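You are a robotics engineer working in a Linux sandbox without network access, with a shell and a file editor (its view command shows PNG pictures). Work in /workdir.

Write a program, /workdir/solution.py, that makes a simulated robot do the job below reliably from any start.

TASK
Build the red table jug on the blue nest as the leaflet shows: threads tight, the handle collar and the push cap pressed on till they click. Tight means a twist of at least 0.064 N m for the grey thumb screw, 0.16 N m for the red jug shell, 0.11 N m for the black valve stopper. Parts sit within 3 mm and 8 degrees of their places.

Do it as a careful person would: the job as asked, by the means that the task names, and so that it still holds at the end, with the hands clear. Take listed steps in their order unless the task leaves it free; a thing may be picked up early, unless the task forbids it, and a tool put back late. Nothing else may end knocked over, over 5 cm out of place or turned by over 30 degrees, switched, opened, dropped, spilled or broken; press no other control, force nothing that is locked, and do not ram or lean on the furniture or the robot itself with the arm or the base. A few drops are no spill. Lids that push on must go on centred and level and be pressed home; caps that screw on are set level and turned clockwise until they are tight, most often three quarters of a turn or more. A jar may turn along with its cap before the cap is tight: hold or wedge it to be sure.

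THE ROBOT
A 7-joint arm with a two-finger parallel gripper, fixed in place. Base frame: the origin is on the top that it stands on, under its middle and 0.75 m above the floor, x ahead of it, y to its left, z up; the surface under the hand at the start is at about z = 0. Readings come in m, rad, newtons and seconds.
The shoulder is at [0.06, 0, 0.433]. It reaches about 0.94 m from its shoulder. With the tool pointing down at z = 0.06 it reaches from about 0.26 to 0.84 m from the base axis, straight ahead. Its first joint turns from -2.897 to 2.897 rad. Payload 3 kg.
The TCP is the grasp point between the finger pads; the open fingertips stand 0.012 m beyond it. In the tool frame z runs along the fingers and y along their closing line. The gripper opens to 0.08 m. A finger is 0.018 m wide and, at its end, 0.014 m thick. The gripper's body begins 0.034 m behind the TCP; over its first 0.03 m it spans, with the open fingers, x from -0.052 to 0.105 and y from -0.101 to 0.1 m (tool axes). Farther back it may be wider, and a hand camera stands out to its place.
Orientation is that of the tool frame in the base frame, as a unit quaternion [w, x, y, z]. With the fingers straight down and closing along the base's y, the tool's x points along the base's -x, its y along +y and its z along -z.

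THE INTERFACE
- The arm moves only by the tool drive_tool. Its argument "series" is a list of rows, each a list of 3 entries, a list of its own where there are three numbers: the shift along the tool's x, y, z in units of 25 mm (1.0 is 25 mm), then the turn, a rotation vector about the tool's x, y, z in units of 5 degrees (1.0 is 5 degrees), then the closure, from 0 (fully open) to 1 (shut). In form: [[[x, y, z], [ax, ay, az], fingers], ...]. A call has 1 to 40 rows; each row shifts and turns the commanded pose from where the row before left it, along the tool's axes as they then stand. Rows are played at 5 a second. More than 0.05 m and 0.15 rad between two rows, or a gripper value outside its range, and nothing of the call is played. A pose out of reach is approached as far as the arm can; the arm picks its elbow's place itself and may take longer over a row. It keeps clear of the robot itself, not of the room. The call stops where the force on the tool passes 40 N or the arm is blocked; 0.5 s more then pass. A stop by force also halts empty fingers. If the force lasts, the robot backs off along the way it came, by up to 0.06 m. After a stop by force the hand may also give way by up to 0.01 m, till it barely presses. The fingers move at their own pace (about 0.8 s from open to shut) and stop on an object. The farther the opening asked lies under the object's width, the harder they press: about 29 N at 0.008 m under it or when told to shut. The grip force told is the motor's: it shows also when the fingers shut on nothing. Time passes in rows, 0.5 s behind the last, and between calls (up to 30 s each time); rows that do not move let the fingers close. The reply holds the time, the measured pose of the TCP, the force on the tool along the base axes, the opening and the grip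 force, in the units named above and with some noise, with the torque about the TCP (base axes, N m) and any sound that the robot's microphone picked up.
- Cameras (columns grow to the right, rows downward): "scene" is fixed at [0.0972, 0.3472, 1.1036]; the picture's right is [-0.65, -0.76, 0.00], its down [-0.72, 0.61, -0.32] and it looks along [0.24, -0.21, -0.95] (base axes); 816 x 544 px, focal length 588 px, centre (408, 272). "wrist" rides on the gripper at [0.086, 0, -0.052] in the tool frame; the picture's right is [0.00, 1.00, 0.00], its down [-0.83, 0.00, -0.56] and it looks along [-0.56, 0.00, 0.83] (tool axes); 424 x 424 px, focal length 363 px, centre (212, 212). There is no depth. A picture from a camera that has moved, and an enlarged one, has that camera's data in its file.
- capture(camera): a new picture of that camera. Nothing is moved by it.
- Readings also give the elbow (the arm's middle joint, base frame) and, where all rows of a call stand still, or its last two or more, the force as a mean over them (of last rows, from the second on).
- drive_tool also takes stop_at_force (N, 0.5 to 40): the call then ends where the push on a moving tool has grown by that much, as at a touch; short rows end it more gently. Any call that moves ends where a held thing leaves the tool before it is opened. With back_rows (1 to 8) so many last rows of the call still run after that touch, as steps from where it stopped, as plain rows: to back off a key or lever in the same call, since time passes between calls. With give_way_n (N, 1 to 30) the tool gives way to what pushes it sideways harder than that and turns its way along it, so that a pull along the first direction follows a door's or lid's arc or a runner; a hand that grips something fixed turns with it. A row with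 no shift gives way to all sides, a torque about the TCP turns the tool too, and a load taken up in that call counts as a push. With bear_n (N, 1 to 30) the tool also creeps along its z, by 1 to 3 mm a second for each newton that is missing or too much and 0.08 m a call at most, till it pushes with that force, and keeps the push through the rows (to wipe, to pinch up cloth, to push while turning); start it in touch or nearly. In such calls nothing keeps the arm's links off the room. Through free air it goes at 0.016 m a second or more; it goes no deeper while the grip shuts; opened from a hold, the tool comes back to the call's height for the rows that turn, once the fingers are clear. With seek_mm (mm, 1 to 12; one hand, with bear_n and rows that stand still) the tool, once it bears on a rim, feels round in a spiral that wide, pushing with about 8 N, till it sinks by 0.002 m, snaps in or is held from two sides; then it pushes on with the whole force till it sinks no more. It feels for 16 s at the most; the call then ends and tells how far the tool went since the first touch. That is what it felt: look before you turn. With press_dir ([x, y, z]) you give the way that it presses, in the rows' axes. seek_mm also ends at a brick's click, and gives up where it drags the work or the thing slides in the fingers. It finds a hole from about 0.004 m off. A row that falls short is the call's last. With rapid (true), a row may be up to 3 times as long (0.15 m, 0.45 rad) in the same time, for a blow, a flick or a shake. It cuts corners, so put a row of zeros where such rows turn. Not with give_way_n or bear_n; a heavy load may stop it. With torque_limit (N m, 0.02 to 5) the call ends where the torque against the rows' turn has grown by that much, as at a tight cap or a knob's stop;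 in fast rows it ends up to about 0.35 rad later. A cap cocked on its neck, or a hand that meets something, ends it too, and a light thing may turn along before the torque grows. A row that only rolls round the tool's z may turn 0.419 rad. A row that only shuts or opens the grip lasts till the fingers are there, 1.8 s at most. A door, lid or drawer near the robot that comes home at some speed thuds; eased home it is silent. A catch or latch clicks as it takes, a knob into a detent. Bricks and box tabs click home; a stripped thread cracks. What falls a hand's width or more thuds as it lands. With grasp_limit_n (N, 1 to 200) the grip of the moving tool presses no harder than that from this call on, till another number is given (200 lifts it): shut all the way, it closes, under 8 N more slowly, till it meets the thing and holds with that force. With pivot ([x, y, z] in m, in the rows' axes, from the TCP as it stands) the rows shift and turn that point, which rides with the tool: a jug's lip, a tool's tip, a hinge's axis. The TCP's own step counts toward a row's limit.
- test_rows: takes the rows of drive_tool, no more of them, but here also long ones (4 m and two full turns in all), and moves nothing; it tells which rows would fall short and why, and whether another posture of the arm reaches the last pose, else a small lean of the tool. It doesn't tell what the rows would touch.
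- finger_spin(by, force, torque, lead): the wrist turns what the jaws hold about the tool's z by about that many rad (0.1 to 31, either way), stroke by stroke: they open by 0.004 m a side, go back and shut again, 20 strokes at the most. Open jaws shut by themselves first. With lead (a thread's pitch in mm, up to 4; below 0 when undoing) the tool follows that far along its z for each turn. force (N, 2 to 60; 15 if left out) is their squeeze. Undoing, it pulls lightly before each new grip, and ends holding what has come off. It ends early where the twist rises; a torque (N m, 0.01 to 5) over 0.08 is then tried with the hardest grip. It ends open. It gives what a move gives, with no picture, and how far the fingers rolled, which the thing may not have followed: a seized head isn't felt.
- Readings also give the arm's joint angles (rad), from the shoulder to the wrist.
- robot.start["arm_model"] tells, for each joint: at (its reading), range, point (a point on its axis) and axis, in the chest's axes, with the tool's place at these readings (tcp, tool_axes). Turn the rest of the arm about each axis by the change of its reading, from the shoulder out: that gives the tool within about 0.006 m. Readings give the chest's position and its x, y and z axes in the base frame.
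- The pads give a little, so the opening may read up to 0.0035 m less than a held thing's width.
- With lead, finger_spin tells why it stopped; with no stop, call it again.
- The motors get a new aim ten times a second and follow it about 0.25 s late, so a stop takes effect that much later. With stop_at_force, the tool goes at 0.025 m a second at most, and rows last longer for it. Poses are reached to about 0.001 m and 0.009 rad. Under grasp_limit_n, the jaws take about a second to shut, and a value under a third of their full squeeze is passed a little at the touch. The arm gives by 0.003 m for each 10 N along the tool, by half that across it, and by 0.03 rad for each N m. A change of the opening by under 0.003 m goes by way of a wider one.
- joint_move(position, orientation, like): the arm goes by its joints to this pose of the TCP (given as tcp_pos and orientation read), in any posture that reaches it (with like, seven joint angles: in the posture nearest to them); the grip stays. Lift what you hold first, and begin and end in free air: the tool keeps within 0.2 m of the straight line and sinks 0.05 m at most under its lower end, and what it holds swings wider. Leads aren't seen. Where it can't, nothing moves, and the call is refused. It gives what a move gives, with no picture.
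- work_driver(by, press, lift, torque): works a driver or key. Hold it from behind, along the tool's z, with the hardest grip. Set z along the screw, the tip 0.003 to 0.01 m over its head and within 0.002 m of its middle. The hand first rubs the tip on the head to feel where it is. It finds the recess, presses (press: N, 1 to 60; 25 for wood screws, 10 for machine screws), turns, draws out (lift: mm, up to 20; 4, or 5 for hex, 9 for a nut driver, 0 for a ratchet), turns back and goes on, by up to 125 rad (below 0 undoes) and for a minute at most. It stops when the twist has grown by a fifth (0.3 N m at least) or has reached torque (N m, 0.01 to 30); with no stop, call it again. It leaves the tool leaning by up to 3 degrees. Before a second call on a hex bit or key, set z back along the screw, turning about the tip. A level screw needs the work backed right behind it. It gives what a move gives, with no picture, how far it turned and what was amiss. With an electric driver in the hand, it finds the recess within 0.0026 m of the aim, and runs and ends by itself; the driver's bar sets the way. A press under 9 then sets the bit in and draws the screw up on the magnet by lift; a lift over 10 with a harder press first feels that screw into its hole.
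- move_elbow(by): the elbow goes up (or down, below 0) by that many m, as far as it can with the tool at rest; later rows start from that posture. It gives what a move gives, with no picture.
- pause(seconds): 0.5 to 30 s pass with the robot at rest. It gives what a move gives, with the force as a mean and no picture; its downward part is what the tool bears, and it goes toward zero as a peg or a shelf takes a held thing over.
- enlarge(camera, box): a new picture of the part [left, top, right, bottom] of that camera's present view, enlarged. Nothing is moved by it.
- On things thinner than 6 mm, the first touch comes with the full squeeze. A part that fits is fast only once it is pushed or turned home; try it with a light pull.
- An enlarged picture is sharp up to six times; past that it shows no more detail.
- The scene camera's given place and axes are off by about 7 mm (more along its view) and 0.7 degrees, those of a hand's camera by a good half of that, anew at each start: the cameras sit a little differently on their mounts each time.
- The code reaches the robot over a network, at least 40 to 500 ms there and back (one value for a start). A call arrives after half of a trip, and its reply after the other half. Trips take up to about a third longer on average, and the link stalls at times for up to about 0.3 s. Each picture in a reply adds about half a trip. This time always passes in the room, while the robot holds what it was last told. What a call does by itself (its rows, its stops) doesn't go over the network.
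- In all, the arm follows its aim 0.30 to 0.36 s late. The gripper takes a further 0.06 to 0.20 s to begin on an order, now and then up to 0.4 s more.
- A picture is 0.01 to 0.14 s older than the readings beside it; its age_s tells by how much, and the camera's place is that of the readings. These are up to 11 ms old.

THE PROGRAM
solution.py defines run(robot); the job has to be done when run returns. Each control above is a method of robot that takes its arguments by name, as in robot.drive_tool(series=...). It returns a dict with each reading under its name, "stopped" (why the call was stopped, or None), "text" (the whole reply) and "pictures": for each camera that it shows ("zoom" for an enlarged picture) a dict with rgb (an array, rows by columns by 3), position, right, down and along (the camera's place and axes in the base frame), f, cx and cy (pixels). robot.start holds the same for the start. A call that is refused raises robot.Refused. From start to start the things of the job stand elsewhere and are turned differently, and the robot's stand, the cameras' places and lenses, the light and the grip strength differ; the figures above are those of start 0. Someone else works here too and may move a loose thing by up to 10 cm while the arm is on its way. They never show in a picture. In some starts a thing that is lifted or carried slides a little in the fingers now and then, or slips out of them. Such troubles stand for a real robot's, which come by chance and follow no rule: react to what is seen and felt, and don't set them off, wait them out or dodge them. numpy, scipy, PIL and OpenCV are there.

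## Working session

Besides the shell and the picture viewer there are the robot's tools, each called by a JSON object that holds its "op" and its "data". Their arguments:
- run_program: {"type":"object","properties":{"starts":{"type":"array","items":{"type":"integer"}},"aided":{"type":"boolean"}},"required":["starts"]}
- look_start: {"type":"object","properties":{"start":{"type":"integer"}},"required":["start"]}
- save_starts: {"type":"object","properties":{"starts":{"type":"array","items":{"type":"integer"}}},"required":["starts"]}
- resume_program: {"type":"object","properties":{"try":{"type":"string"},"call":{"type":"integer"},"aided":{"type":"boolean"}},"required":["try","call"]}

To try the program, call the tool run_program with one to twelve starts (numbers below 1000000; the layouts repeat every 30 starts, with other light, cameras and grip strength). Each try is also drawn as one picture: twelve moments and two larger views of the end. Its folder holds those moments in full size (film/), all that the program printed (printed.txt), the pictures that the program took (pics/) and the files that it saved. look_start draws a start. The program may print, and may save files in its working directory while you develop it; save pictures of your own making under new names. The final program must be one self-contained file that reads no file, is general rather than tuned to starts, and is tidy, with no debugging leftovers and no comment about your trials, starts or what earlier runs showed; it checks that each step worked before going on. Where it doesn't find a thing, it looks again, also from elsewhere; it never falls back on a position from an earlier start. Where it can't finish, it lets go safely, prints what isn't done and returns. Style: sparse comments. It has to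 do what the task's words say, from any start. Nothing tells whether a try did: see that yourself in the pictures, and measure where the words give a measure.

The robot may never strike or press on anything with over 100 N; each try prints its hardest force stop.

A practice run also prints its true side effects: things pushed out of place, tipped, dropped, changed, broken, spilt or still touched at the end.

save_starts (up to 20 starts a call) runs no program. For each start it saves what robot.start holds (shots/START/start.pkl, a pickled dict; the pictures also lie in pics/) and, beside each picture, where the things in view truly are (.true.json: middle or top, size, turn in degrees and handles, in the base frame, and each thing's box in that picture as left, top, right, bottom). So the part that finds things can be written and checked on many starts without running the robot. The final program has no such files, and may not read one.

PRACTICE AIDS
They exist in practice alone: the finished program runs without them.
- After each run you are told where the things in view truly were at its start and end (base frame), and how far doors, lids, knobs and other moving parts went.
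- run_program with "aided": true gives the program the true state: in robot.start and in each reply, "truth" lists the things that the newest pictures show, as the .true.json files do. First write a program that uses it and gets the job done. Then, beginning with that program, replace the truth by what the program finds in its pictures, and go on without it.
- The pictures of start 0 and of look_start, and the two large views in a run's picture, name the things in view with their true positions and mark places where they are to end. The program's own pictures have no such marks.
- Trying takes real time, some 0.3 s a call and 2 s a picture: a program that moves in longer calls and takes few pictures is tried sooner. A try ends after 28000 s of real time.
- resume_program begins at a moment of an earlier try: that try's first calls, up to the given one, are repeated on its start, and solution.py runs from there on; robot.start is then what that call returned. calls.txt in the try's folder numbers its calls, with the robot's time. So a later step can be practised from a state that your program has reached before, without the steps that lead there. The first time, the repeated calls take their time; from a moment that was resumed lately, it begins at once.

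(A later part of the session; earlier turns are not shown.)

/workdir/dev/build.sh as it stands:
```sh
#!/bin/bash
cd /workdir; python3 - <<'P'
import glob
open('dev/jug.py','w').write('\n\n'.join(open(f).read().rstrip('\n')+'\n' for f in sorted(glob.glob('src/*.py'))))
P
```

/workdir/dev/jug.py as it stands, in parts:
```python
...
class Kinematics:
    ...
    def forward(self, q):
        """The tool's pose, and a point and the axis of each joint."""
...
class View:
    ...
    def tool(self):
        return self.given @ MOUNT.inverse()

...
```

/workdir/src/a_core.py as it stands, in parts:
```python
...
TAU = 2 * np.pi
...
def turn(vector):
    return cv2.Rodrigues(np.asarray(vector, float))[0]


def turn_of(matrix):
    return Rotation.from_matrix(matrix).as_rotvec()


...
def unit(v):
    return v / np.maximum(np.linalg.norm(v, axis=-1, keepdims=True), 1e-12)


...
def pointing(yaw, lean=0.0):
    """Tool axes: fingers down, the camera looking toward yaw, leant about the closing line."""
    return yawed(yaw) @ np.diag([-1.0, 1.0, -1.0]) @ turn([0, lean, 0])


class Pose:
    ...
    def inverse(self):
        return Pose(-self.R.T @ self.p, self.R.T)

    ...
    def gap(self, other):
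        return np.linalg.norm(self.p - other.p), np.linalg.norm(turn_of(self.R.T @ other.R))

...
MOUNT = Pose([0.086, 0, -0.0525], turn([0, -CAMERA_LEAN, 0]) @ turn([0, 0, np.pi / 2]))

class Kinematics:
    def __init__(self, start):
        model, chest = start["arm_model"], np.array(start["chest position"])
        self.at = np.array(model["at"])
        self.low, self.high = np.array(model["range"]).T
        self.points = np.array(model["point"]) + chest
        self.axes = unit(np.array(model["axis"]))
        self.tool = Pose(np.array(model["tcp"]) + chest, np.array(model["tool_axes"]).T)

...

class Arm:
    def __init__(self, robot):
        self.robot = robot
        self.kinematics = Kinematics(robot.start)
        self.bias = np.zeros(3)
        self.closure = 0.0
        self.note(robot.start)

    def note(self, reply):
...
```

```bash
cd /workdir; cat dev/ex.py dev/asm.py dev/mont.py dev/draw.py solution.py; ls runs | tail -20
```

```text
import sys,pickle,time; sys.path.insert(0,'/workdir/dev')
from jug import *
from lib0 import proj,back
np.set_printoptions(precision=3,suppress=True,linewidth=170)
LOG=[]
def snap(a,tag,cam='wrist',P=None,size=None,box=None):
    robot=a.robot
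    if P is not None:
        if cam=='scene': pic=robot.start['pictures']['scene'] if 'scene' in robot.start['pictures'] else a.scene
        else:
            C=a.pose@MOUNT; pic=dict(position=C.p,right=C.R[:,0],down=C.R[:,1],along=C.R[:,2],f=362.8,cx=212,cy=212)
        u,v=proj(pic,P); h=pic['f']*size/2/((P-pic['position'])@pic['along'])
        box=[u-h,v-h,u+h,v+h]
    r=robot.capture(camera=cam) if box is None else robot.enlarge(camera=cam,box=[float(b) for b in box])
    pic=r['pictures'][cam if box is None else 'zoom']; pic.update(tag=tag,tcp=a.pose.p.copy(),R=a.pose.R.copy(),truth=r.get('truth'))
    LOG.append(pic); pickle.dump(LOG,open('log.pkl','wb')); return pic
def jump(a,G):
    q=a.kinematics.solve(G)
    if q is None: print('no ik',G.p); return False
    try: a.jump(G,q)
    except a.robot.Refused as e: print('refused',e); return False
    return True
def viewpose(P,yaw,lean,d):
    R=pointing(yaw,lean); return Pose(np.array(P)-R@(MOUNT@[0,0,d]),R)
def say(a,tag):
    r=a.reply
    print(f"{tag}: t={r['time']} p={a.pose.p*1000} F={a.force} T={r['torque']} w={a.width*1000:.1f} g={r['grasp_force']} stop={r['stopped']}",{k:v for k,v in r.items() if k not in ('time','tcp_pos','orientation','wrist_force','mean force','torque','grip_width','grasp_force','stopped','text','joint angles','elbow','chest position','chest axes','pictures','truth',"joints allow a turn about the tool's z of")})
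class Spy:
    """Logs every picture a program takes."""
    def __init__(s,robot): s.r=robot; s.log=[]; s.tag=''; s.t0=time.time(); s.last=robot.start
    def __getattr__(s,n):
        v=getattr(s.r,n)
        if n in('capture','enlarge'):
            def f(**k):
                r=v(**k)
                for c,p in r['pictures'].items(): s.log.append(dict(p,tag=s.tag,cam=k['camera'],truth=r.get('truth'),time=s.last['time'],width=s.last['grip_width']))
                return r
            return f
        if n in('drive_tool','joint_move','pause','finger_spin'):
            def f(**k): s.last=v(**k); return s.last
            return f
        return v
    def save(s,**k): pickle.dump(s.log,open('log.pkl','wb')); pickle.dump(dict(k,start=s.r.start),open('extra.pkl','wb')); print('real s',time.time()-s.t0,'sim',s.last['time'])
from ex import *
import json
def setup(robot,start):
    S=pickle.load(open(f'/workdir/shots/{start}/start.pkl','rb'))
    for k in ('arm_model',): robot.start.setdefault(k,S[k])
    if 'tcp_pos' not in robot.start: robot.start.update({k:v for k,v in robot.pause(seconds=0.5).items()})
    a=Arm(robot); a.scene=S['pictures']['scene']
    if a.reply['grasp_force']>1: a.closure=1.0
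    else: a.closure=1-a.width/0.08
    T={t['name'].split()[-1]:t for t in json.load(open(f'/workdir/shots/{start}/pics/000_scene.true.json'))['things']}
    return a,T
def tell(a,tag):
    say(a,tag); print('   ',a.reply['text'].split('\n')[0][:400])
def pick(a,P,yaw,z,w,force=200,up=0.25,lean=0):
    G=Pose([P[0],P[1],z*MM],pointing(yaw,lean))
    if a.pose.p[2]<up-0.01: a.glide(a.pose.raised(up-a.pose.p[2]))
    jump(a,Pose([P[0],P[1],up],G.R)); a.open_to(w*MM)
    a.glide(G.raised(0.01)); a.settle(G); a.grip(force); say(a,'grip')
    a.glide(G.raised(up-G.p[2]))
def over(a,N,yaw,z,up=0.25,lean=0):
    G=Pose([N[0],N[1],z*MM],pointing(yaw,lean))
    jump(a,Pose([N[0],N[1],up],G.R)); a.glide(G); a.settle(G); return G
def touch(a,d,f=4,step=0.002):
    a.glide(a.pose.raised(-d*MM),step=step,stop_at_force=f); tell(a,'touch')
def truth(a,*names):
    r=a.robot.capture(camera='scene')
    for t in r['truth']:
        if t['name'].split()[-1] in names: print('   truth',{k:v for k,v in t.items() if k!='box'})
def spin(a,**k):
    a.note(a.robot.finger_spin(**k)); a.closure=1-a.width/0.08; say(a,f'spin {k}')
def ramp(a,name,d=0.04,n=20,lim=0.9):
    a.grip(); say(a,'regrip'); tot=0
    for k in range(n):
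        a.drive([a.row(spin=(0,0,d))]); tot+=d
        r=a.reply; t=[r['torque'][2],a.rest()['torque'][2]]
        print(f'{tot:.2f} z={a.pose.p[2]*1000:.1f} yaw={heading(-a.pose.R[:,0]):.3f} Tz={t} F={a.force}',r['stopped'],r.get('sound',''),[k for k in r if 'sound' in k or 'hear' in k])
        if k%4==3: truth(a,name)
        if abs(np.mean(t))>lim or a.joints[6]>2.0: break
def curve(a,name,lead,w,d=0.3,n=60,lim=0.4,back=4.4):
    tot=0
    for k in range(n):
        if a.joints[6]>1.2:
            a.open_to(w*MM); a.drive([a.row(spin=(0,0,-back/11))]*11); a.grip(); print('regrip',a.joints)
        a.drive([a.row((0,0,lead*MM*d/TAU),(0,0,d))]); tot+=d
        r=a.reply; r2=a.rest(); t=[r['torque'][2],r2['torque'][2]]
        s=''
        if k%3==2:
            for x in a.robot.capture(camera='scene')['truth']:
                if x['name'].split()[-1]==name: s=f"{x['yaw']} {x['tilt']} {x['foot_top_z']}"
        print(f'{tot:.2f} z={a.pose.p[2]*1000:.1f} Tz={t} F={np.round(a.force,1)}',r['stopped'] or '',r.get('sound',''),s)
        if abs(np.mean(t))>lim: break
def say(a,tag):
    r=a.reply
    print(f"{tag}: t={r['time']} p={np.round(a.pose.p*1000,1)} F={np.round(a.force,1)} T={r['torque']} w={a.width*1000:.1f} stop={(r['stopped'] or '')[:60]}",{k:v for k,v in r.items() if k not in ('time','tcp_pos','orientation','wrist_force','mean force','torque','grip_width','grasp_force','stopped','text','joint angles','elbow','chest position','chest axes','pictures','truth','stops so far',"joints allow a turn about the tool's z of") and not k.startswith('stopped')})
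tell=say
def truth(a,*names):
    r=a.robot.capture(camera='wrist'); r2=a.robot.capture(camera='scene')
    for n in names:
        for t in r['truth']+r2['truth']:
            if t['name'].split()[-1]==n: print('   truth',n,t['centre'],t['yaw'],t['tilt'],t['foot_top_z']); break
def bear(a,f,n=3,**k):
    a.drive([a.row()]*n,bear_n=f,**k); say(a,f'bear{f}')
def leave(a,w,up=0.08):
    a.open_to(w*MM); a.glide(a.pose.raised(up))
def find(a,name,cam='wrist'):
    for t in a.robot.capture(camera=cam)['truth']:
        if t['name'].split()[-1]==name: return t
def fetch(a,T,name,yaw,z,w,force=200,up=0.25,hover=0.06,off=(0,0)):
    t=T[name]
    if a.pose.p[2]<up-0.01: a.glide(a.pose.raised(up-a.pose.p[2]))
    for k in range(3):
        P=np.array(t['centre'])[:2]+off; G=Pose([P[0],P[1],z*MM],pointing(yaw))
        jump(a,Pose([P[0],P[1],up],G.R)); a.open_to(w*MM); a.glide(G.raised(hover))
        t2=find(a,name) or find(a,name,'scene')
        if np.hypot(*(np.array(t2['centre'])[:2]+off-P))<0.002: break
        print('moved',name,t2['centre']); t=t2; a.glide(a.pose.raised(up-a.pose.p[2]))
    a.glide(G.raised(0.005)); a.settle(G); a.grip(force); say(a,'grip '+name)
    a.glide(G.raised(up-G.p[2]))
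BY={p.name.split()[-1]:p for p in PARTS}
def true_pose(t):
    n=t['name'].split()[-1]; y=np.radians(t['yaw']); c=np.array(t['centre'],float)
    if n=='collar': return Pose([c[0],c[1],t['foot_top_z'][1]-0.038]+0.0155*spoke(y),yawed(y))
    return Pose([c[0],c[1],t['foot_top_z'][0]],yawed(y))
def true_room(T,N,by):
    room=Room(); B=Pose(N,yawed(by))
    room.things['nest']=(NEST,B); room.things['post']=(POST,B@Pose([.27,.175,0]))
    room.things['walls']=(Shape(Block((-700,443,0),(1000,500,1000)),Block((-700,-400,0),(-572,500,1000))),B)
    L=T['leaflet']; LP=Pose([*L['centre'][:2],0],yawed(np.radians(L['yaw'])))
    room.things['leaflet']=(Shape(*[Block((-210,-96+152*k/8,0),(210,96,265*(k+1)/8)) for k in range(8)]),LP)
    for n,p in BY.items():
        if n in T: room.things[p]=(p.shape,true_pose(T[n]))
    return room
def plan_grasp(m,part,pose,opening):
    C=[(abs(l)*0.02,Pose([0,0,part.grip],pointing(y,l))) for l in (0,.2,-.2,.4,-.4,.6,-.6) for y in np.arange(36)*TAU/36]
    H=hand(opening); out=[]
    for c,g in C:
        G=pose@g; cl=m.room.distance(spread([G,G.backed(.03),G.backed(.06)],H),skip=(part,)).min()
        out.append((min(cl,.015)-c,cl,g))
    for s,cl,g in sorted(out,key=lambda x:-x[0]):
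        if m.posture(pose@g) is not None and m.posture((pose@g).backed(.06)) is not None: print('grasp',part.name,cl,heading(-g.R[:,0]),np.pi-g.tilt); return g
def get(m,name,w):
    a=m.arm; part=BY[name]
    for k in range(3):
        pose=m.room.things[part][1]; g=plan_grasp(m,part,pose,w*MM); G=pose@g
        a.open_to(w*MM); m.travel(G.backed(0.06)); t=find(a,name); P=true_pose(t); m.room.things[part]=(part.shape,P)
        if P.gap(pose)[0]<0.002: break
        print('moved'); a.rest(2); m.room.things[part]=(part.shape,true_pose(find(a,name) or find(a,name,'scene')))
    a.glide(G.backed(.005)); a.settle(G); a.grip(); say(a,'grip '+name)
    g=pose.inverse()@a.pose; del m.room.things[part]; m.load=g.inverse()@part.shape.skin
    a.glide(a.pose.raised(0.03)); return g
def bring(m,name,g,N,yaw,up=6):
    part=BY[name]; a=m.arm
    P=Pose(N+UP*(part.seat+part.entry+up*MM),yawed(yaw if name in('foot','collar') else yaw-heading(-g.R[:,0]))); G=P@g
    m.travel(G.raised(.01)); a.glide(G); a.settle(G); say(a,'over '+name); return G
def done(m,name,N,w,yaw=0):
    part=BY[name]; m.load=np.zeros((0,3)); leave(m.arm,w); m.room.things[part]=(part.shape,Pose(N+UP*part.seat,yawed(yaw))); truth(m.arm,name)
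    snap(m.arm,name+' on',P=N+UP*(part.seat+part.shape.high[2]-0.01),size=0.11)
import sys,pickle,numpy as np,cv2
def mont(ims,out,cols=4,labels=None,size=None):
    if size: ims=[cv2.resize(im,(size,int(size*im.shape[0]/im.shape[1])),interpolation=cv2.INTER_AREA if size<im.shape[1] else cv2.INTER_CUBIC) for im in ims]
    h=max(i.shape[0] for i in ims); w=max(i.shape[1] for i in ims); rows=(len(ims)+cols-1)//cols
    S=np.zeros((rows*h,cols*w,3),np.uint8)
    for k,im in enumerate(ims):
        im=np.ascontiguousarray(im).copy()
        if labels: cv2.putText(im,str(labels[k]),(3,14),0,0.45,(255,255,0),1)
        S[k//cols*h:k//cols*h+im.shape[0],k%cols*w:k%cols*w+im.shape[1]]=im
    cv2.imwrite(out,S[...,::-1])
if __name__=='__main__':
    L=pickle.load(open(sys.argv[1]+'/log.pkl','rb')); sl=eval('np.s_['+sys.argv[2]+']'); idx=np.arange(len(L))[sl]
    mont([L[i]['rgb'] for i in idx],'view/m.png',int(sys.argv[3]) if len(sys.argv)>3 else 4,[f"{i} {L[i].get('tag','')}" for i in idx],int(sys.argv[4]) if len(sys.argv)>4 else None)
import numpy as np,cv2
def overlay(view,shape,pose,camera=None,k=2,gam=1.0,col=(0,255,255)):
    camera=camera or view.camera
    im=cv2.resize((255*(view.rgb/255)**gam).astype(np.uint8),None,fx=k,fy=k,interpolation=cv2.INTER_CUBIC)
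    pts,_=shape.edges(pose.inverse()@camera.p)
    for u,v in (view.project(pose@pts,camera)+0.5)*k-0.5:
        if abs(u)<1e4 and abs(v)<1e4: cv2.circle(im,(int(round(u*8)),int(round(v*8))),7,col,-1,cv2.LINE_AA,3)
    return im
import sys; sys.path.insert(0,'/workdir/dev')
from ex import *
def run(robot):
    robot=Spy(robot)
    a=Arm(robot); room=Room(); m=Mover(a,room); e=Eyes(m); s=Survey(e)
    robot.tag='find'; s.find_nest(); robot.tag='circle'; s.circle_nest(); N=s.nest.p
    y=heading(s.nest.R[:,0]); by=-135 if abs(wrap(y-np.pi/4,np.pi/2))<.3 else -180 if N[1]<0 else -90
    B=Pose(N,yawed(y+np.pi/2*round((np.radians(by)-y)/(np.pi/2))))
    room.things['walls']=(Shape(Block((-700,443,0),(1000,500,1000)),Block((-700,-400,0),(-572,500,1000))),B)
    robot.tag='grid'
    for i,yy in enumerate((.25,0.02,-.21)):
        for x in (-.4,-.2,0,.2,.4)[::1 if i%2 else -1]:
            P=B@[x,yy,0]
            if np.linalg.norm(P)>.2 and e.aim(P,0.44,None,0.6): e.shoot(); print(x,yy,a.reply['time'],a.joints,np.pi-a.pose.tilt)
    robot.save(B=(B.p,B.R),cor=(e.correction.p,e.correction.R))
011_start0
012_start0
013_start0
014_start0
015_start0
016_start0
017_start0
018_start0
019_start1
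019_start11
019_start22
019_start23
019_start26
019_start28
019_start3
019_start5
019_start6
019_start7
019_start8
019_start9
```

View /workdir/view/leaf.png

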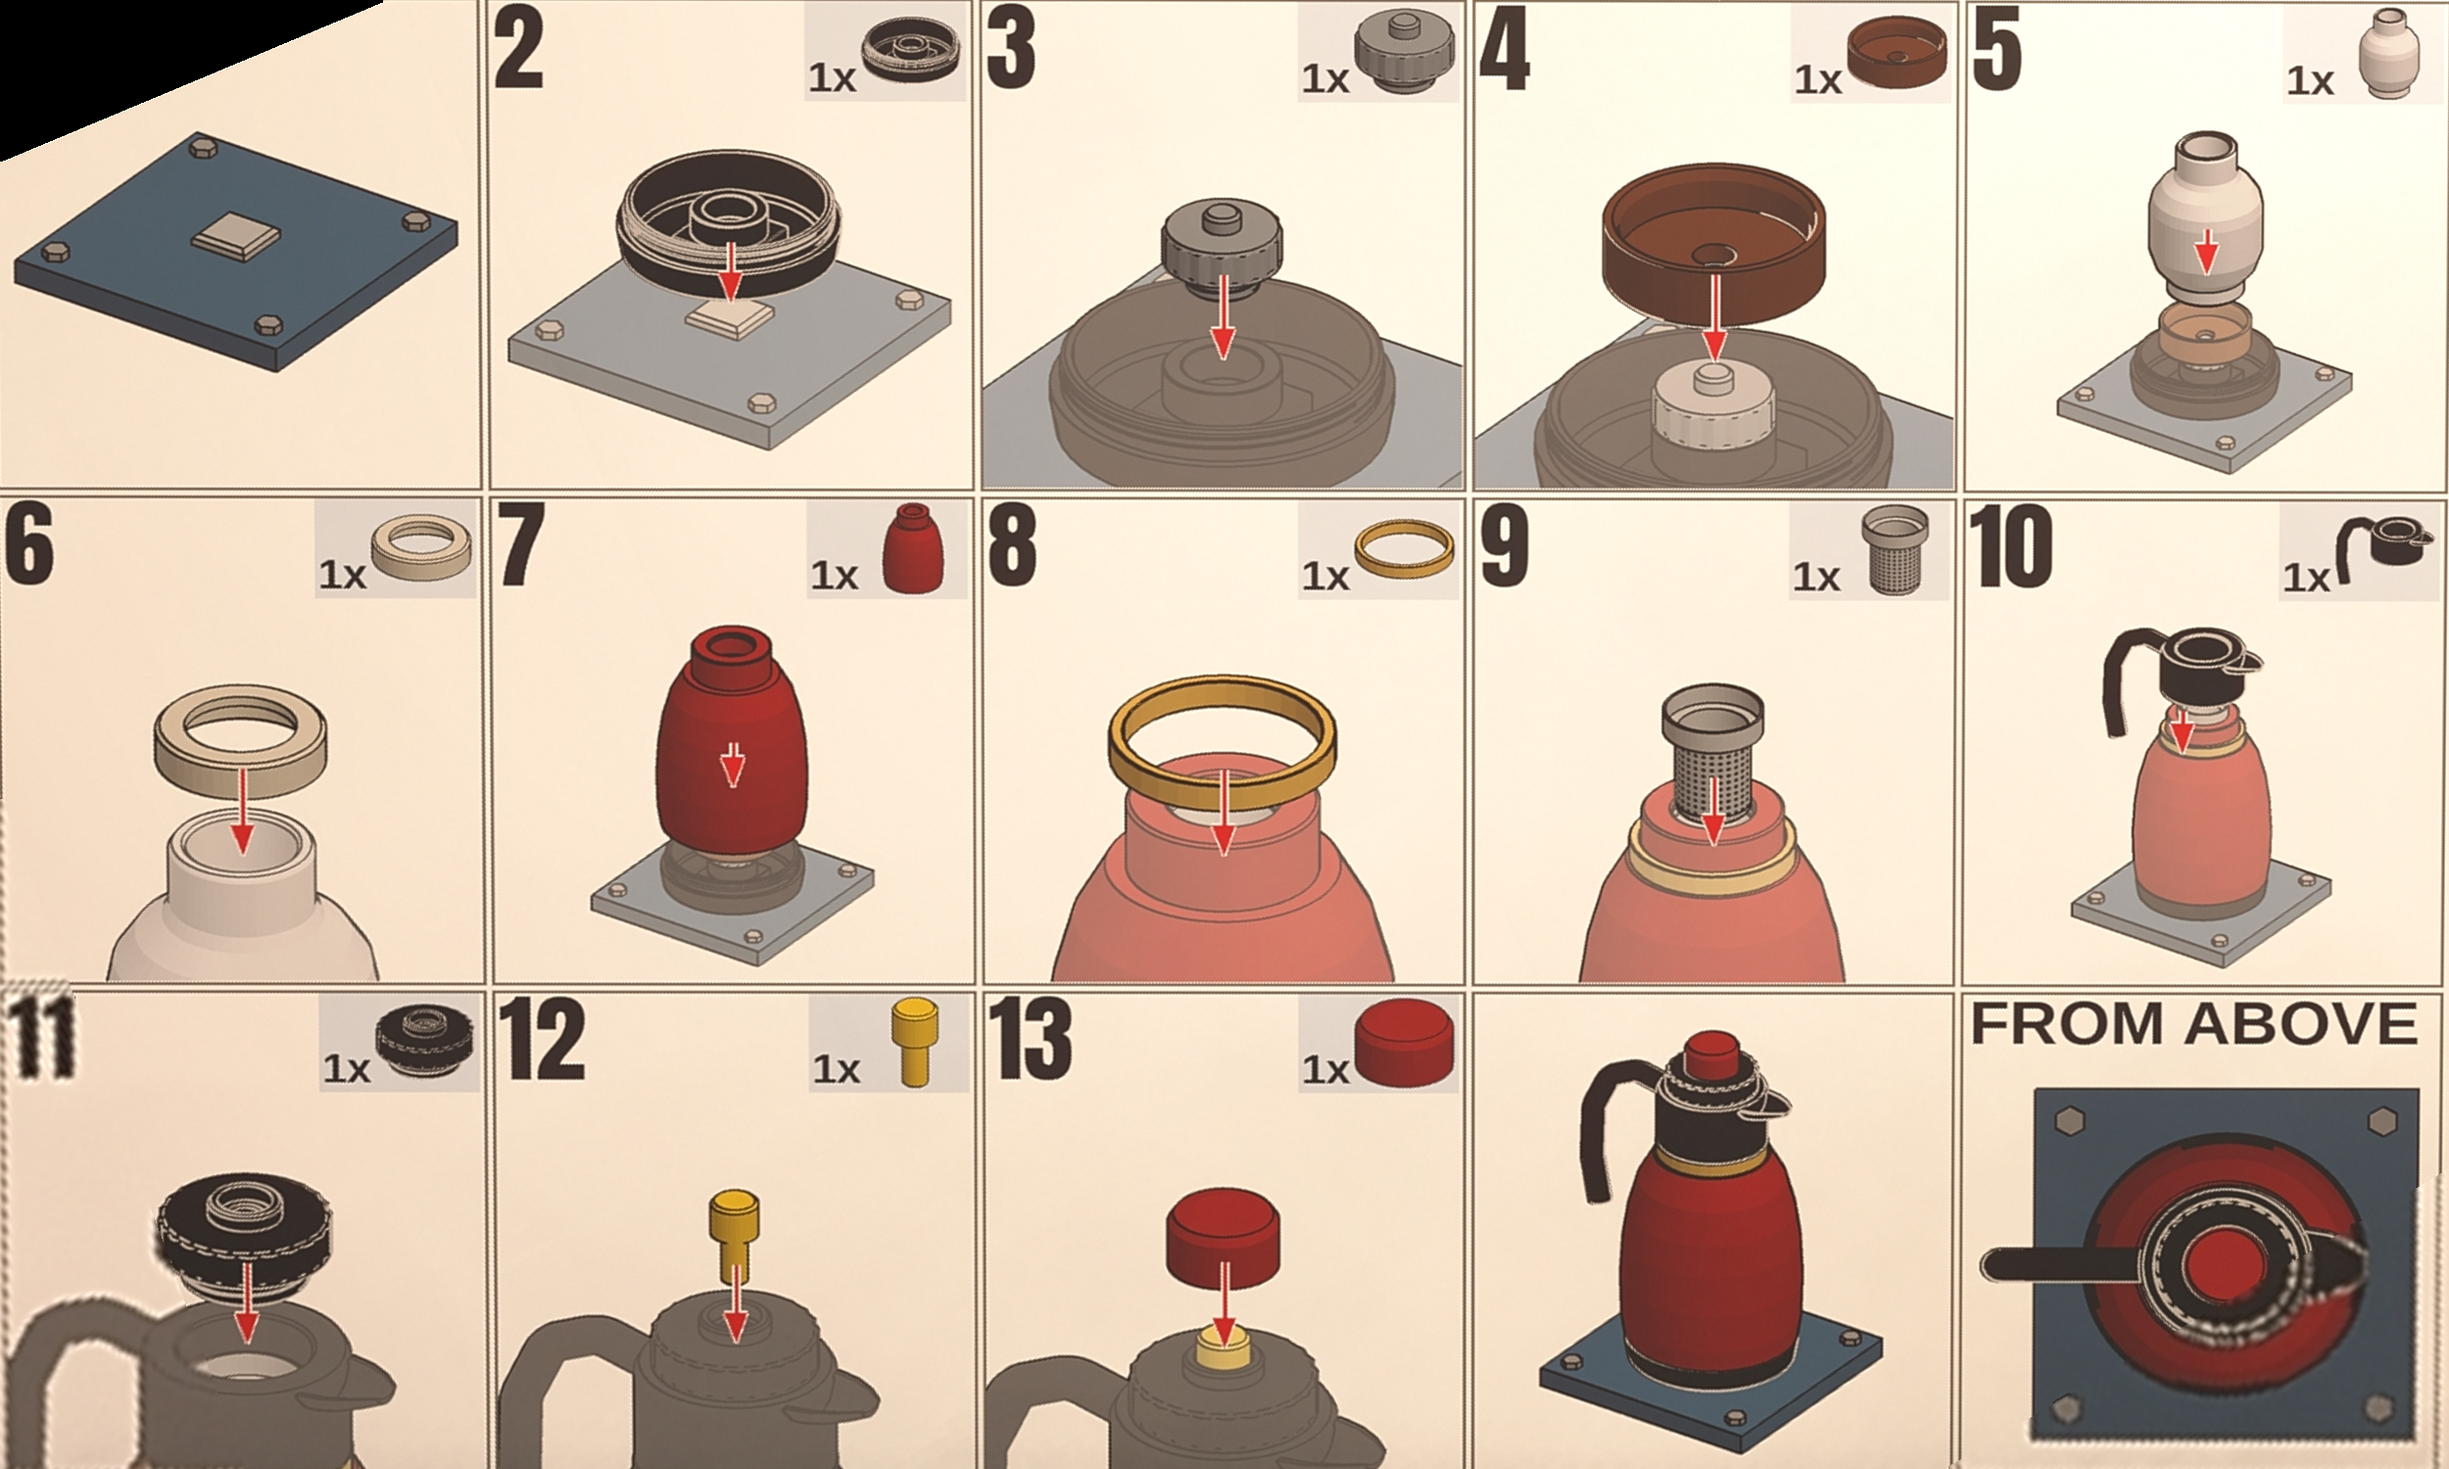

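View /workdir/start0/pics/000_scene.png

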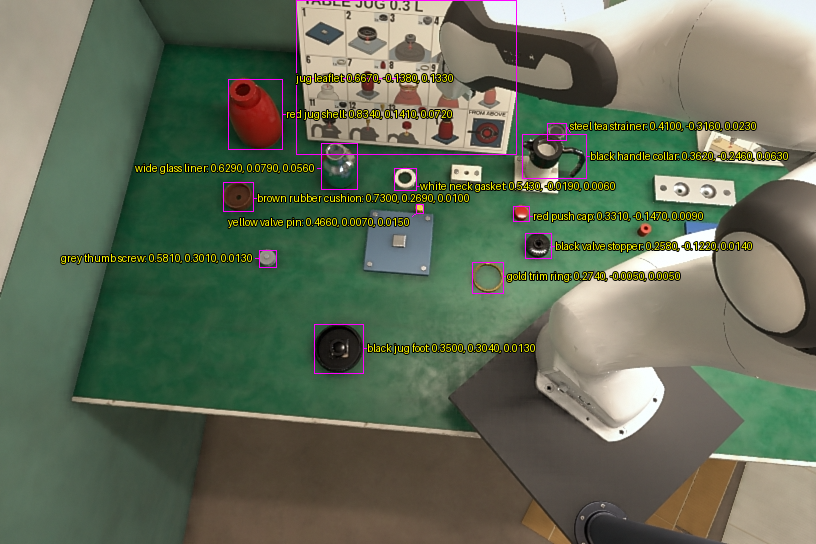

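```bash
cd /workdir; cat > /tmp/a.py <<'E'
import sys,pickle; sys.path.insert(0,'dev')
from ex import *
S=pickle.load(open('shots/0/start.pkl','rb')); K=Kinematics(S)
print(K.low,K.high); t,p,a=K.forward(np.zeros(7)); print(p,a,t.p,t.R,sep='\n')
print(S['text'][-900:])
E
python3 /tmp/a.py; sed -n 1,30p runs/019_start5/calls.txt | cut -c1-150; python3 dev/mont.py runs/019_start5 : 6 330
```

```text
[-2.862 -1.728 -2.862  0.105 -2.862 -0.576 -3.648] [2.862 1.728 2.862 3.037 2.862 3.124 2.077]
[[ 0.06  -0.     0.433]
 [ 0.06  -0.     0.433]
 [ 0.06  -0.     0.749]
 [ 0.142 -0.     0.749]
 [ 0.06  -0.     1.133]
 [ 0.06  -0.     1.133]
 [-0.028 -0.     1.24 ]]
[[ 0.  0.  1.]
 [-0.  1.  0.]
 [-0.  0.  1.]
 [ 0.  1. -0.]
 [ 0.  0.  1.]
 [ 0.  1. -0.]
 [ 0.  0.  1.]]
[-0.028 -0.     1.34 ]
[[ 1.  0.  0.]
 [-0.  1.  0.]
 [-0. -0.  1.]]
time: 0.0
tcp_pos: [0.4433, -0.1078, 0.3746]
orientation: [0.0, 0.0, 1.0, 0.0]
wrist_force: [-0.7, -0.4, 0.2]
torque: [0.03, 0.03, 0.02]
grip_width: 0.0799
grasp_force: 0.0
joint angles: [-0.265, -0.382, -0.009, 2.627, -0.005, 0.897, -0.271]
elbow: [0.0173, 0.0111, 0.7578]
chest position: [-0.0001, -0.0001, 0.4329]
chest axes: [[1.0, -0.0002, 0.0], [0.0002, 1.0, 0.0], [0.0, 0.0, 1.0]]
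1 1.3 s drive_tool
2 3.5 s drive_tool
3 3.8 s capture
4 14.1 s drive_tool
5 16.0 s drive_tool
6 16.4 s capture
7 25.7 s drive_tool
8 27.8 s drive_tool
9 28.1 s capture
10 31.2 s drive_tool
11 31.5 s capture
12 36.5 s drive_tool
13 36.8 s capture
14 38.7 s drive_tool
15 39.0 s capture
16 41.8 s drive_tool
17 42.1 s capture
18 44.6 s drive_tool
19 44.9 s capture
20 62.0 s drive_tool
21 66.2 s drive_tool
22 66.5 s capture
23 68.6 s drive_tool
24 69.0 s capture
25 78.3 s drive_tool
26 84.0 s drive_tool
27 84.3 s capture
28 86.8 s drive_tool
29 87.1 s capture
30 89.6 s drive_tool
```

View /workdir/view/m.png

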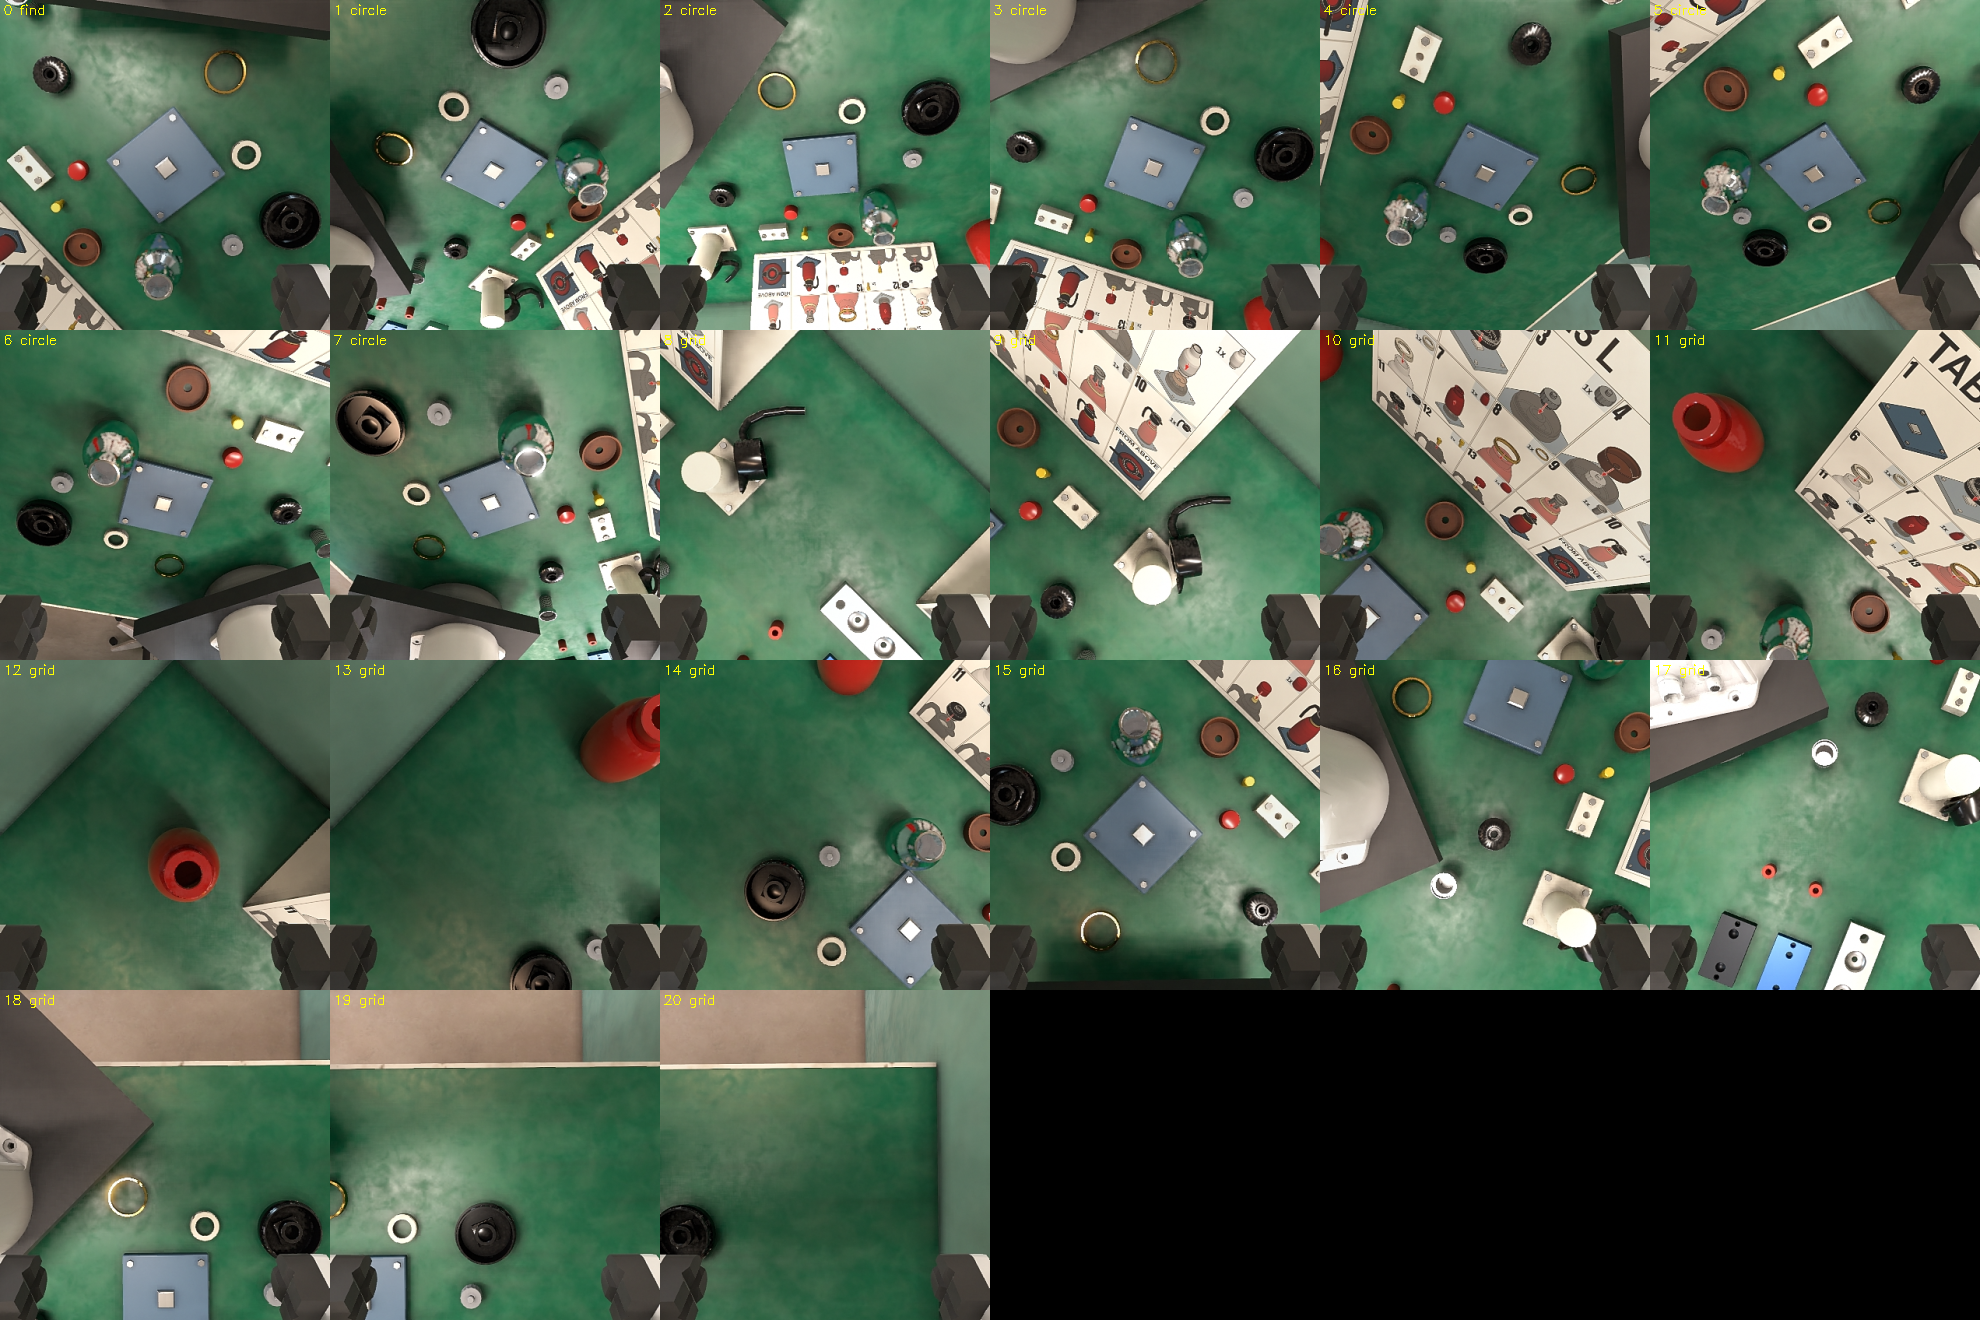

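```bash
cd /workdir; python3 - <<'E'
import re
s=open('src/a_core.py').read()
a=s.index('class Kinematics:'); b=s.index('class Arm:')
new='''def rolls(angles, axis):
    return Rotation.from_rotvec(np.outer(angles, np.eye(3)[axis])).as_matrix()


class Kinematics:
    def __init__(self, start):
        model, chest = start["arm_model"], np.array(start["chest position"])
        self.low, self.high = np.array(model["range"]).T
        self.points, self.axes = np.array(model["point"]) + chest, unit(np.array(model["axis"]))
        self.tool = Pose(np.array(model["tcp"]) + chest, np.array(model["tool_axes"]).T)
        self.tool, self.points, self.axes = self.forward(-np.array(model["at"]))
        self.shoulder = self.points[0]
        self.twists = np.arange(self.low[6], self.high[6], 0.012)
        self.untwists = rolls(-self.twists, 2)

    def forward(self, q):
        """The tool's pose, and a point and the axis of each joint."""
        R, p = np.eye(3), np.zeros(3)
        points, axes = np.empty((7, 3)), np.empty((7, 3))
        for i, (point, axis) in enumerate(zip(self.points, self.axes)):
            points[i], axes[i] = R @ point + p, R @ axis
            R = R @ turn(axis * q[i])
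            p = points[i] - R @ point
        return Pose(p, R) @ self.tool, points, axes

    def postures(self, goal):
        """All joint angles that reach the goal, found for each angle of the last joint."""
        upper, fore = self.points[3] - self.shoulder, self.points[5] - self.points[3]
        hand = goal.R @ self.untwists
        reach = goal.p + hand @ (self.points[5] - self.tool.p) - self.shoulder
        cosine = ((reach ** 2).sum(1) - upper @ upper - fore @ fore) / (2 * np.linalg.norm(upper) * np.linalg.norm(fore))
        bend = np.arccos(np.clip(cosine, -1, 1)) + np.arctan2(*upper[::2]) - np.arctan2(*fore[::2])
        elbow = rolls(bend, 1)
        span, line, hinge = unit(upper + elbow @ fore), unit(reach), hand[:, :, 1]
        across, lean = np.cross([0, 1, 0], span), (line * hinge).sum(1)
        first = hinge - lean[:, None] * line
        swivel = -(elbow[:, :, 2] * span).sum(1) * lean / ((elbow[:, :, 2] * across).sum(1) * np.linalg.norm(first, axis=1) + 1e-9)
        found = []
        for side in (-1, 1):
            out = unit(swivel[:, None] * first + side * np.sqrt(np.maximum(1 - swivel ** 2, 0))[:, None] * np.cross(line, first))
            arm = np.stack([out, np.cross(line, out), line], -1) @ np.stack([across, np.cross(span, across), span], 1)
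            wrist = (arm @ elbow).transpose(0, 2, 1) @ hand
            for sign in (-1, 1):
                found.append(np.stack([np.arctan2(sign * arm[:, 1, 2], sign * arm[:, 0, 2]), sign * np.arccos(np.clip(arm[:, 2, 2], -1, 1)),
                                       np.arctan2(sign * arm[:, 2, 1], -sign * arm[:, 2, 0]), bend,
                                       np.arctan2(-wrist[:, 0, 1], wrist[:, 1, 1]),
                                       np.arctan2(-wrist[:, 2, 0], wrist[:, 2, 2]), self.twists], 1))
        return np.array(found)[:, (cosine < 0.985) & (np.abs(swivel) < 1)].reshape(-1, 7)

    def strain(self, q):
        """How awkward a posture is."""
        slack = np.minimum(q - self.low, self.high - q)
        return (q[..., 2] ** 2 + 0.1 * q[..., 4] ** 2 + (np.maximum(0.3 - slack, 0) ** 2).sum(-1) * 6
                + np.where(slack.min(-1) < 0.07, np.inf, 0))

    def solve(self, goal, near=None):
        """The easiest joint angles for the goal, or None."""
        options = self.postures(goal)
        costs = self.strain(options)
        if near is not None:
            costs = costs + 0.05 * ((options - near) ** 2).sum(1)
        return options[costs.argmin()] if len(options) and costs.min() < 3.5 else None


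'''
open('src/a_core.py','w').write(s[:a]+new+s[b:])
E
dev/build.sh; cat > /tmp/a.py <<'E'
import sys,pickle; sys.path.insert(0,'dev')
from ex import *
for n in range(0,40,4):
    S=pickle.load(open(f'shots/{n}/start.pkl','rb')); K=Kinematics(S)
    class R: start=S
    a=Arm(R); v=View(S['pictures']['wrist']); M=a.pose.inverse()@v.given
    print(n,M.p*1000,turn_of(MOUNT.R.T@M.R)*1000,v.focal,K.tool.p,np.abs(K.tool.R-np.eye(3)).max().round(4),K.solve(a.pose)-a.joints)
t=time.time(); e=[]
for k in range(300):
    q=np.random.uniform(K.low+.1,K.high-.1)*[1,.7,.3,1,1,1,1]; G=K.forward(q)[0]; s=K.solve(G)
    e.append(K.forward(s)[0].gap(G) if s is not None else (np.nan,np.nan))
print((time.time()-t)/300,np.nanmax(e,0),np.isnan(e).mean())
for r in (.33,.44,.53):
  for z in (.09,.18):
    print(r,z,[ (None if (s:=K.solve(Pose([r,0,z],pointing(y,np.pi/2)))) is None else round(float(K.strain(s)),1)) for y in np.arange(12)*TAU/12])
print(pointing(0,np.pi/2))
E
python3 /tmp/a.py
```

```text
0 [ 85.6   0.2 -52.4] [ 0.    -0.121  0.394] 362.8 [-0.028 -0.     1.34 ] 0.0002 [-0.014  0.     0.014  0.     0.007 -0.001 -0.005]
4 [ 86.7   1.  -52.8] [-1.303 -0.485 -0.199] 362.8 [-0.028 -0.     1.34 ] 0.0002 [ 0.077  0.001 -0.077  0.001 -0.018 -0.001  0.013]
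8 [ 87.   -0.7 -52.5] [-0.304  1.002 -0.784] 362.8 [-0.028 -0.     1.34 ] 0.0001 [ 0.014 -0.001 -0.014 -0.001 -0.003 -0.     0.003]
12 [ 85.5  -0.1 -52.4] [-0.361  0.351  1.712] 362.8 [-0.028 -0.     1.34 ] 0.0001 [-0.015  0.     0.015 -0.     0.003 -0.    -0.001]
16 [ 90.5   0.5 -50.3] [-0.86  -1.986  0.216] 362.8 [-0.028  0.     1.34 ] 0.0001 [-0.115 -0.     0.116  0.001 -0.005 -0.     0.002]
20 [ 86.4  -1.2 -52.7] [-0.139 -1.604 -0.162] 362.8 [-0.028  0.     1.34 ] 0.0001 [-0.045  0.001  0.045  0.     0.004  0.    -0.004]
24 [ 86.1   1.  -52.5] [-0.693 -0.515  0.223] 362.8 [-0.028  0.     1.34 ] 0.0001 [-0.02   0.001  0.02   0.     0.003  0.    -0.004]
28 [ 85.7  -0.3 -52.5] [0.499 1.131 0.463] 362.8 [-0.028 -0.     1.34 ] 0.0003 [ 0.019  0.    -0.018 -0.    -0.006 -0.001  0.003]
32 [ 86.1  -0.7 -52.8] [-2.163 -0.764 -0.581] 362.8 [-0.028  0.     1.34 ] 0.0001 [ 0.094 -0.001 -0.094  0.    -0.012 -0.001  0.009]
36 [ 86.8   0.7 -52.7] [ 0.056 -0.326 -1.092] 362.8 [-0.028 -0.     1.34 ] 0.0001 [ 0.06   0.    -0.061  0.002  0.007 -0.    -0.003]
0.005153889656066894 [0. 0.] 0.07666666666666666
0.33 0.09 [0.0, 0.0, 0.0, 0.1, 0.2, 0.3, 0.3, 0.3, 0.2, 0.1, 0.0, 0.0]
0.33 0.18 [0.0, 0.0, 0.0, 0.1, 0.2, 0.5, None, 0.5, 0.2, 0.1, 0.0, 0.0]
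0.44 0.09 [0.0, 0.0, 0.0, 0.1, 0.2, 0.4, 0.7, 0.4, 0.2, 0.1, 0.0, 0.0]
0.44 0.18 [0.0, 0.0, 0.0, 0.1, 0.2, 0.5, 1.0, 0.5, 0.2, 0.1, 0.0, 0.0]
0.53 0.09 [None, 0.0, 0.1, 0.1, 0.3, 0.5, 0.9, 0.5, 0.3, 0.1, 0.1, 0.0]
0.53 0.18 [0.0, 0.0, 0.1, 0.1, 0.3, 0.5, 1.3, 0.5, 0.3, 0.1, 0.1, 0.0]
[[-0.  0. -1.]
 [ 0.  1.  0.]
 [ 1.  0. -0.]]
```

```bash
cd /workdir; cat > /tmp/a.py <<'E'
import sys,pickle; sys.path.insert(0,'dev')
from ex import *
for n in range(0,40):
    S=pickle.load(open(f'shots/{n}/start.pkl','rb')); K=Kinematics(S)
    class R: start=S
    a=Arm(R); v=View(S['pictures']['wrist']); M=a.pose.inverse()@v.given
    d=(M.p-MOUNT.p)*1000
    if np.abs(d).max()>1.3: print(n,d,turn_of(MOUNT.R.T@M.R)*1000,v.focal,(K.forward(a.joints)[0].p-a.pose.p)*1000,a.pose.p)
print(S.keys(), S['pictures']['wrist'].keys())
E
python3 /tmp/a.py; grep -h "joints allow" -r runs/0*/printed.txt | head -3
```

```text
16 [4.5 0.5 2.2] [-0.86  -1.986  0.216] 362.8 [0.251 0.252 0.257] [0.471 0.302 0.329]
26 [ 1.4 -0.9 -0.3] [-0.361  0.002 -0.33 ] 362.8 [ 0.175 -0.474  0.047] [ 0.102 -0.442  0.258]
dict_keys(['stopped', 'text', 'time', 'tcp_pos', 'orientation', 'wrist_force', 'torque', 'grip_width', 'grasp_force', 'joint angles', 'elbow', 'chest position', 'chest axes', 'pictures', 'arm_model']) dict_keys(['position', 'right', 'down', 'along', 'f', 'cx', 'cy', 'age_s', 'rgb'])
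joints allow a turn about the tool's z of: [0.0, -4.014]
dict_keys(['stopped', 'text', 'time', 'tcp_pos', 'orientation', 'wrist_force', 'mean force', 'torque', 'grip_width', 'grasp_force', 'joint angles', 'elbow', "joints allow a turn about the tool's z of", 'chest position', 'chest axes', 'pictures'])
joints allow a turn about the tool's z of: [3.491, -3.142]
```

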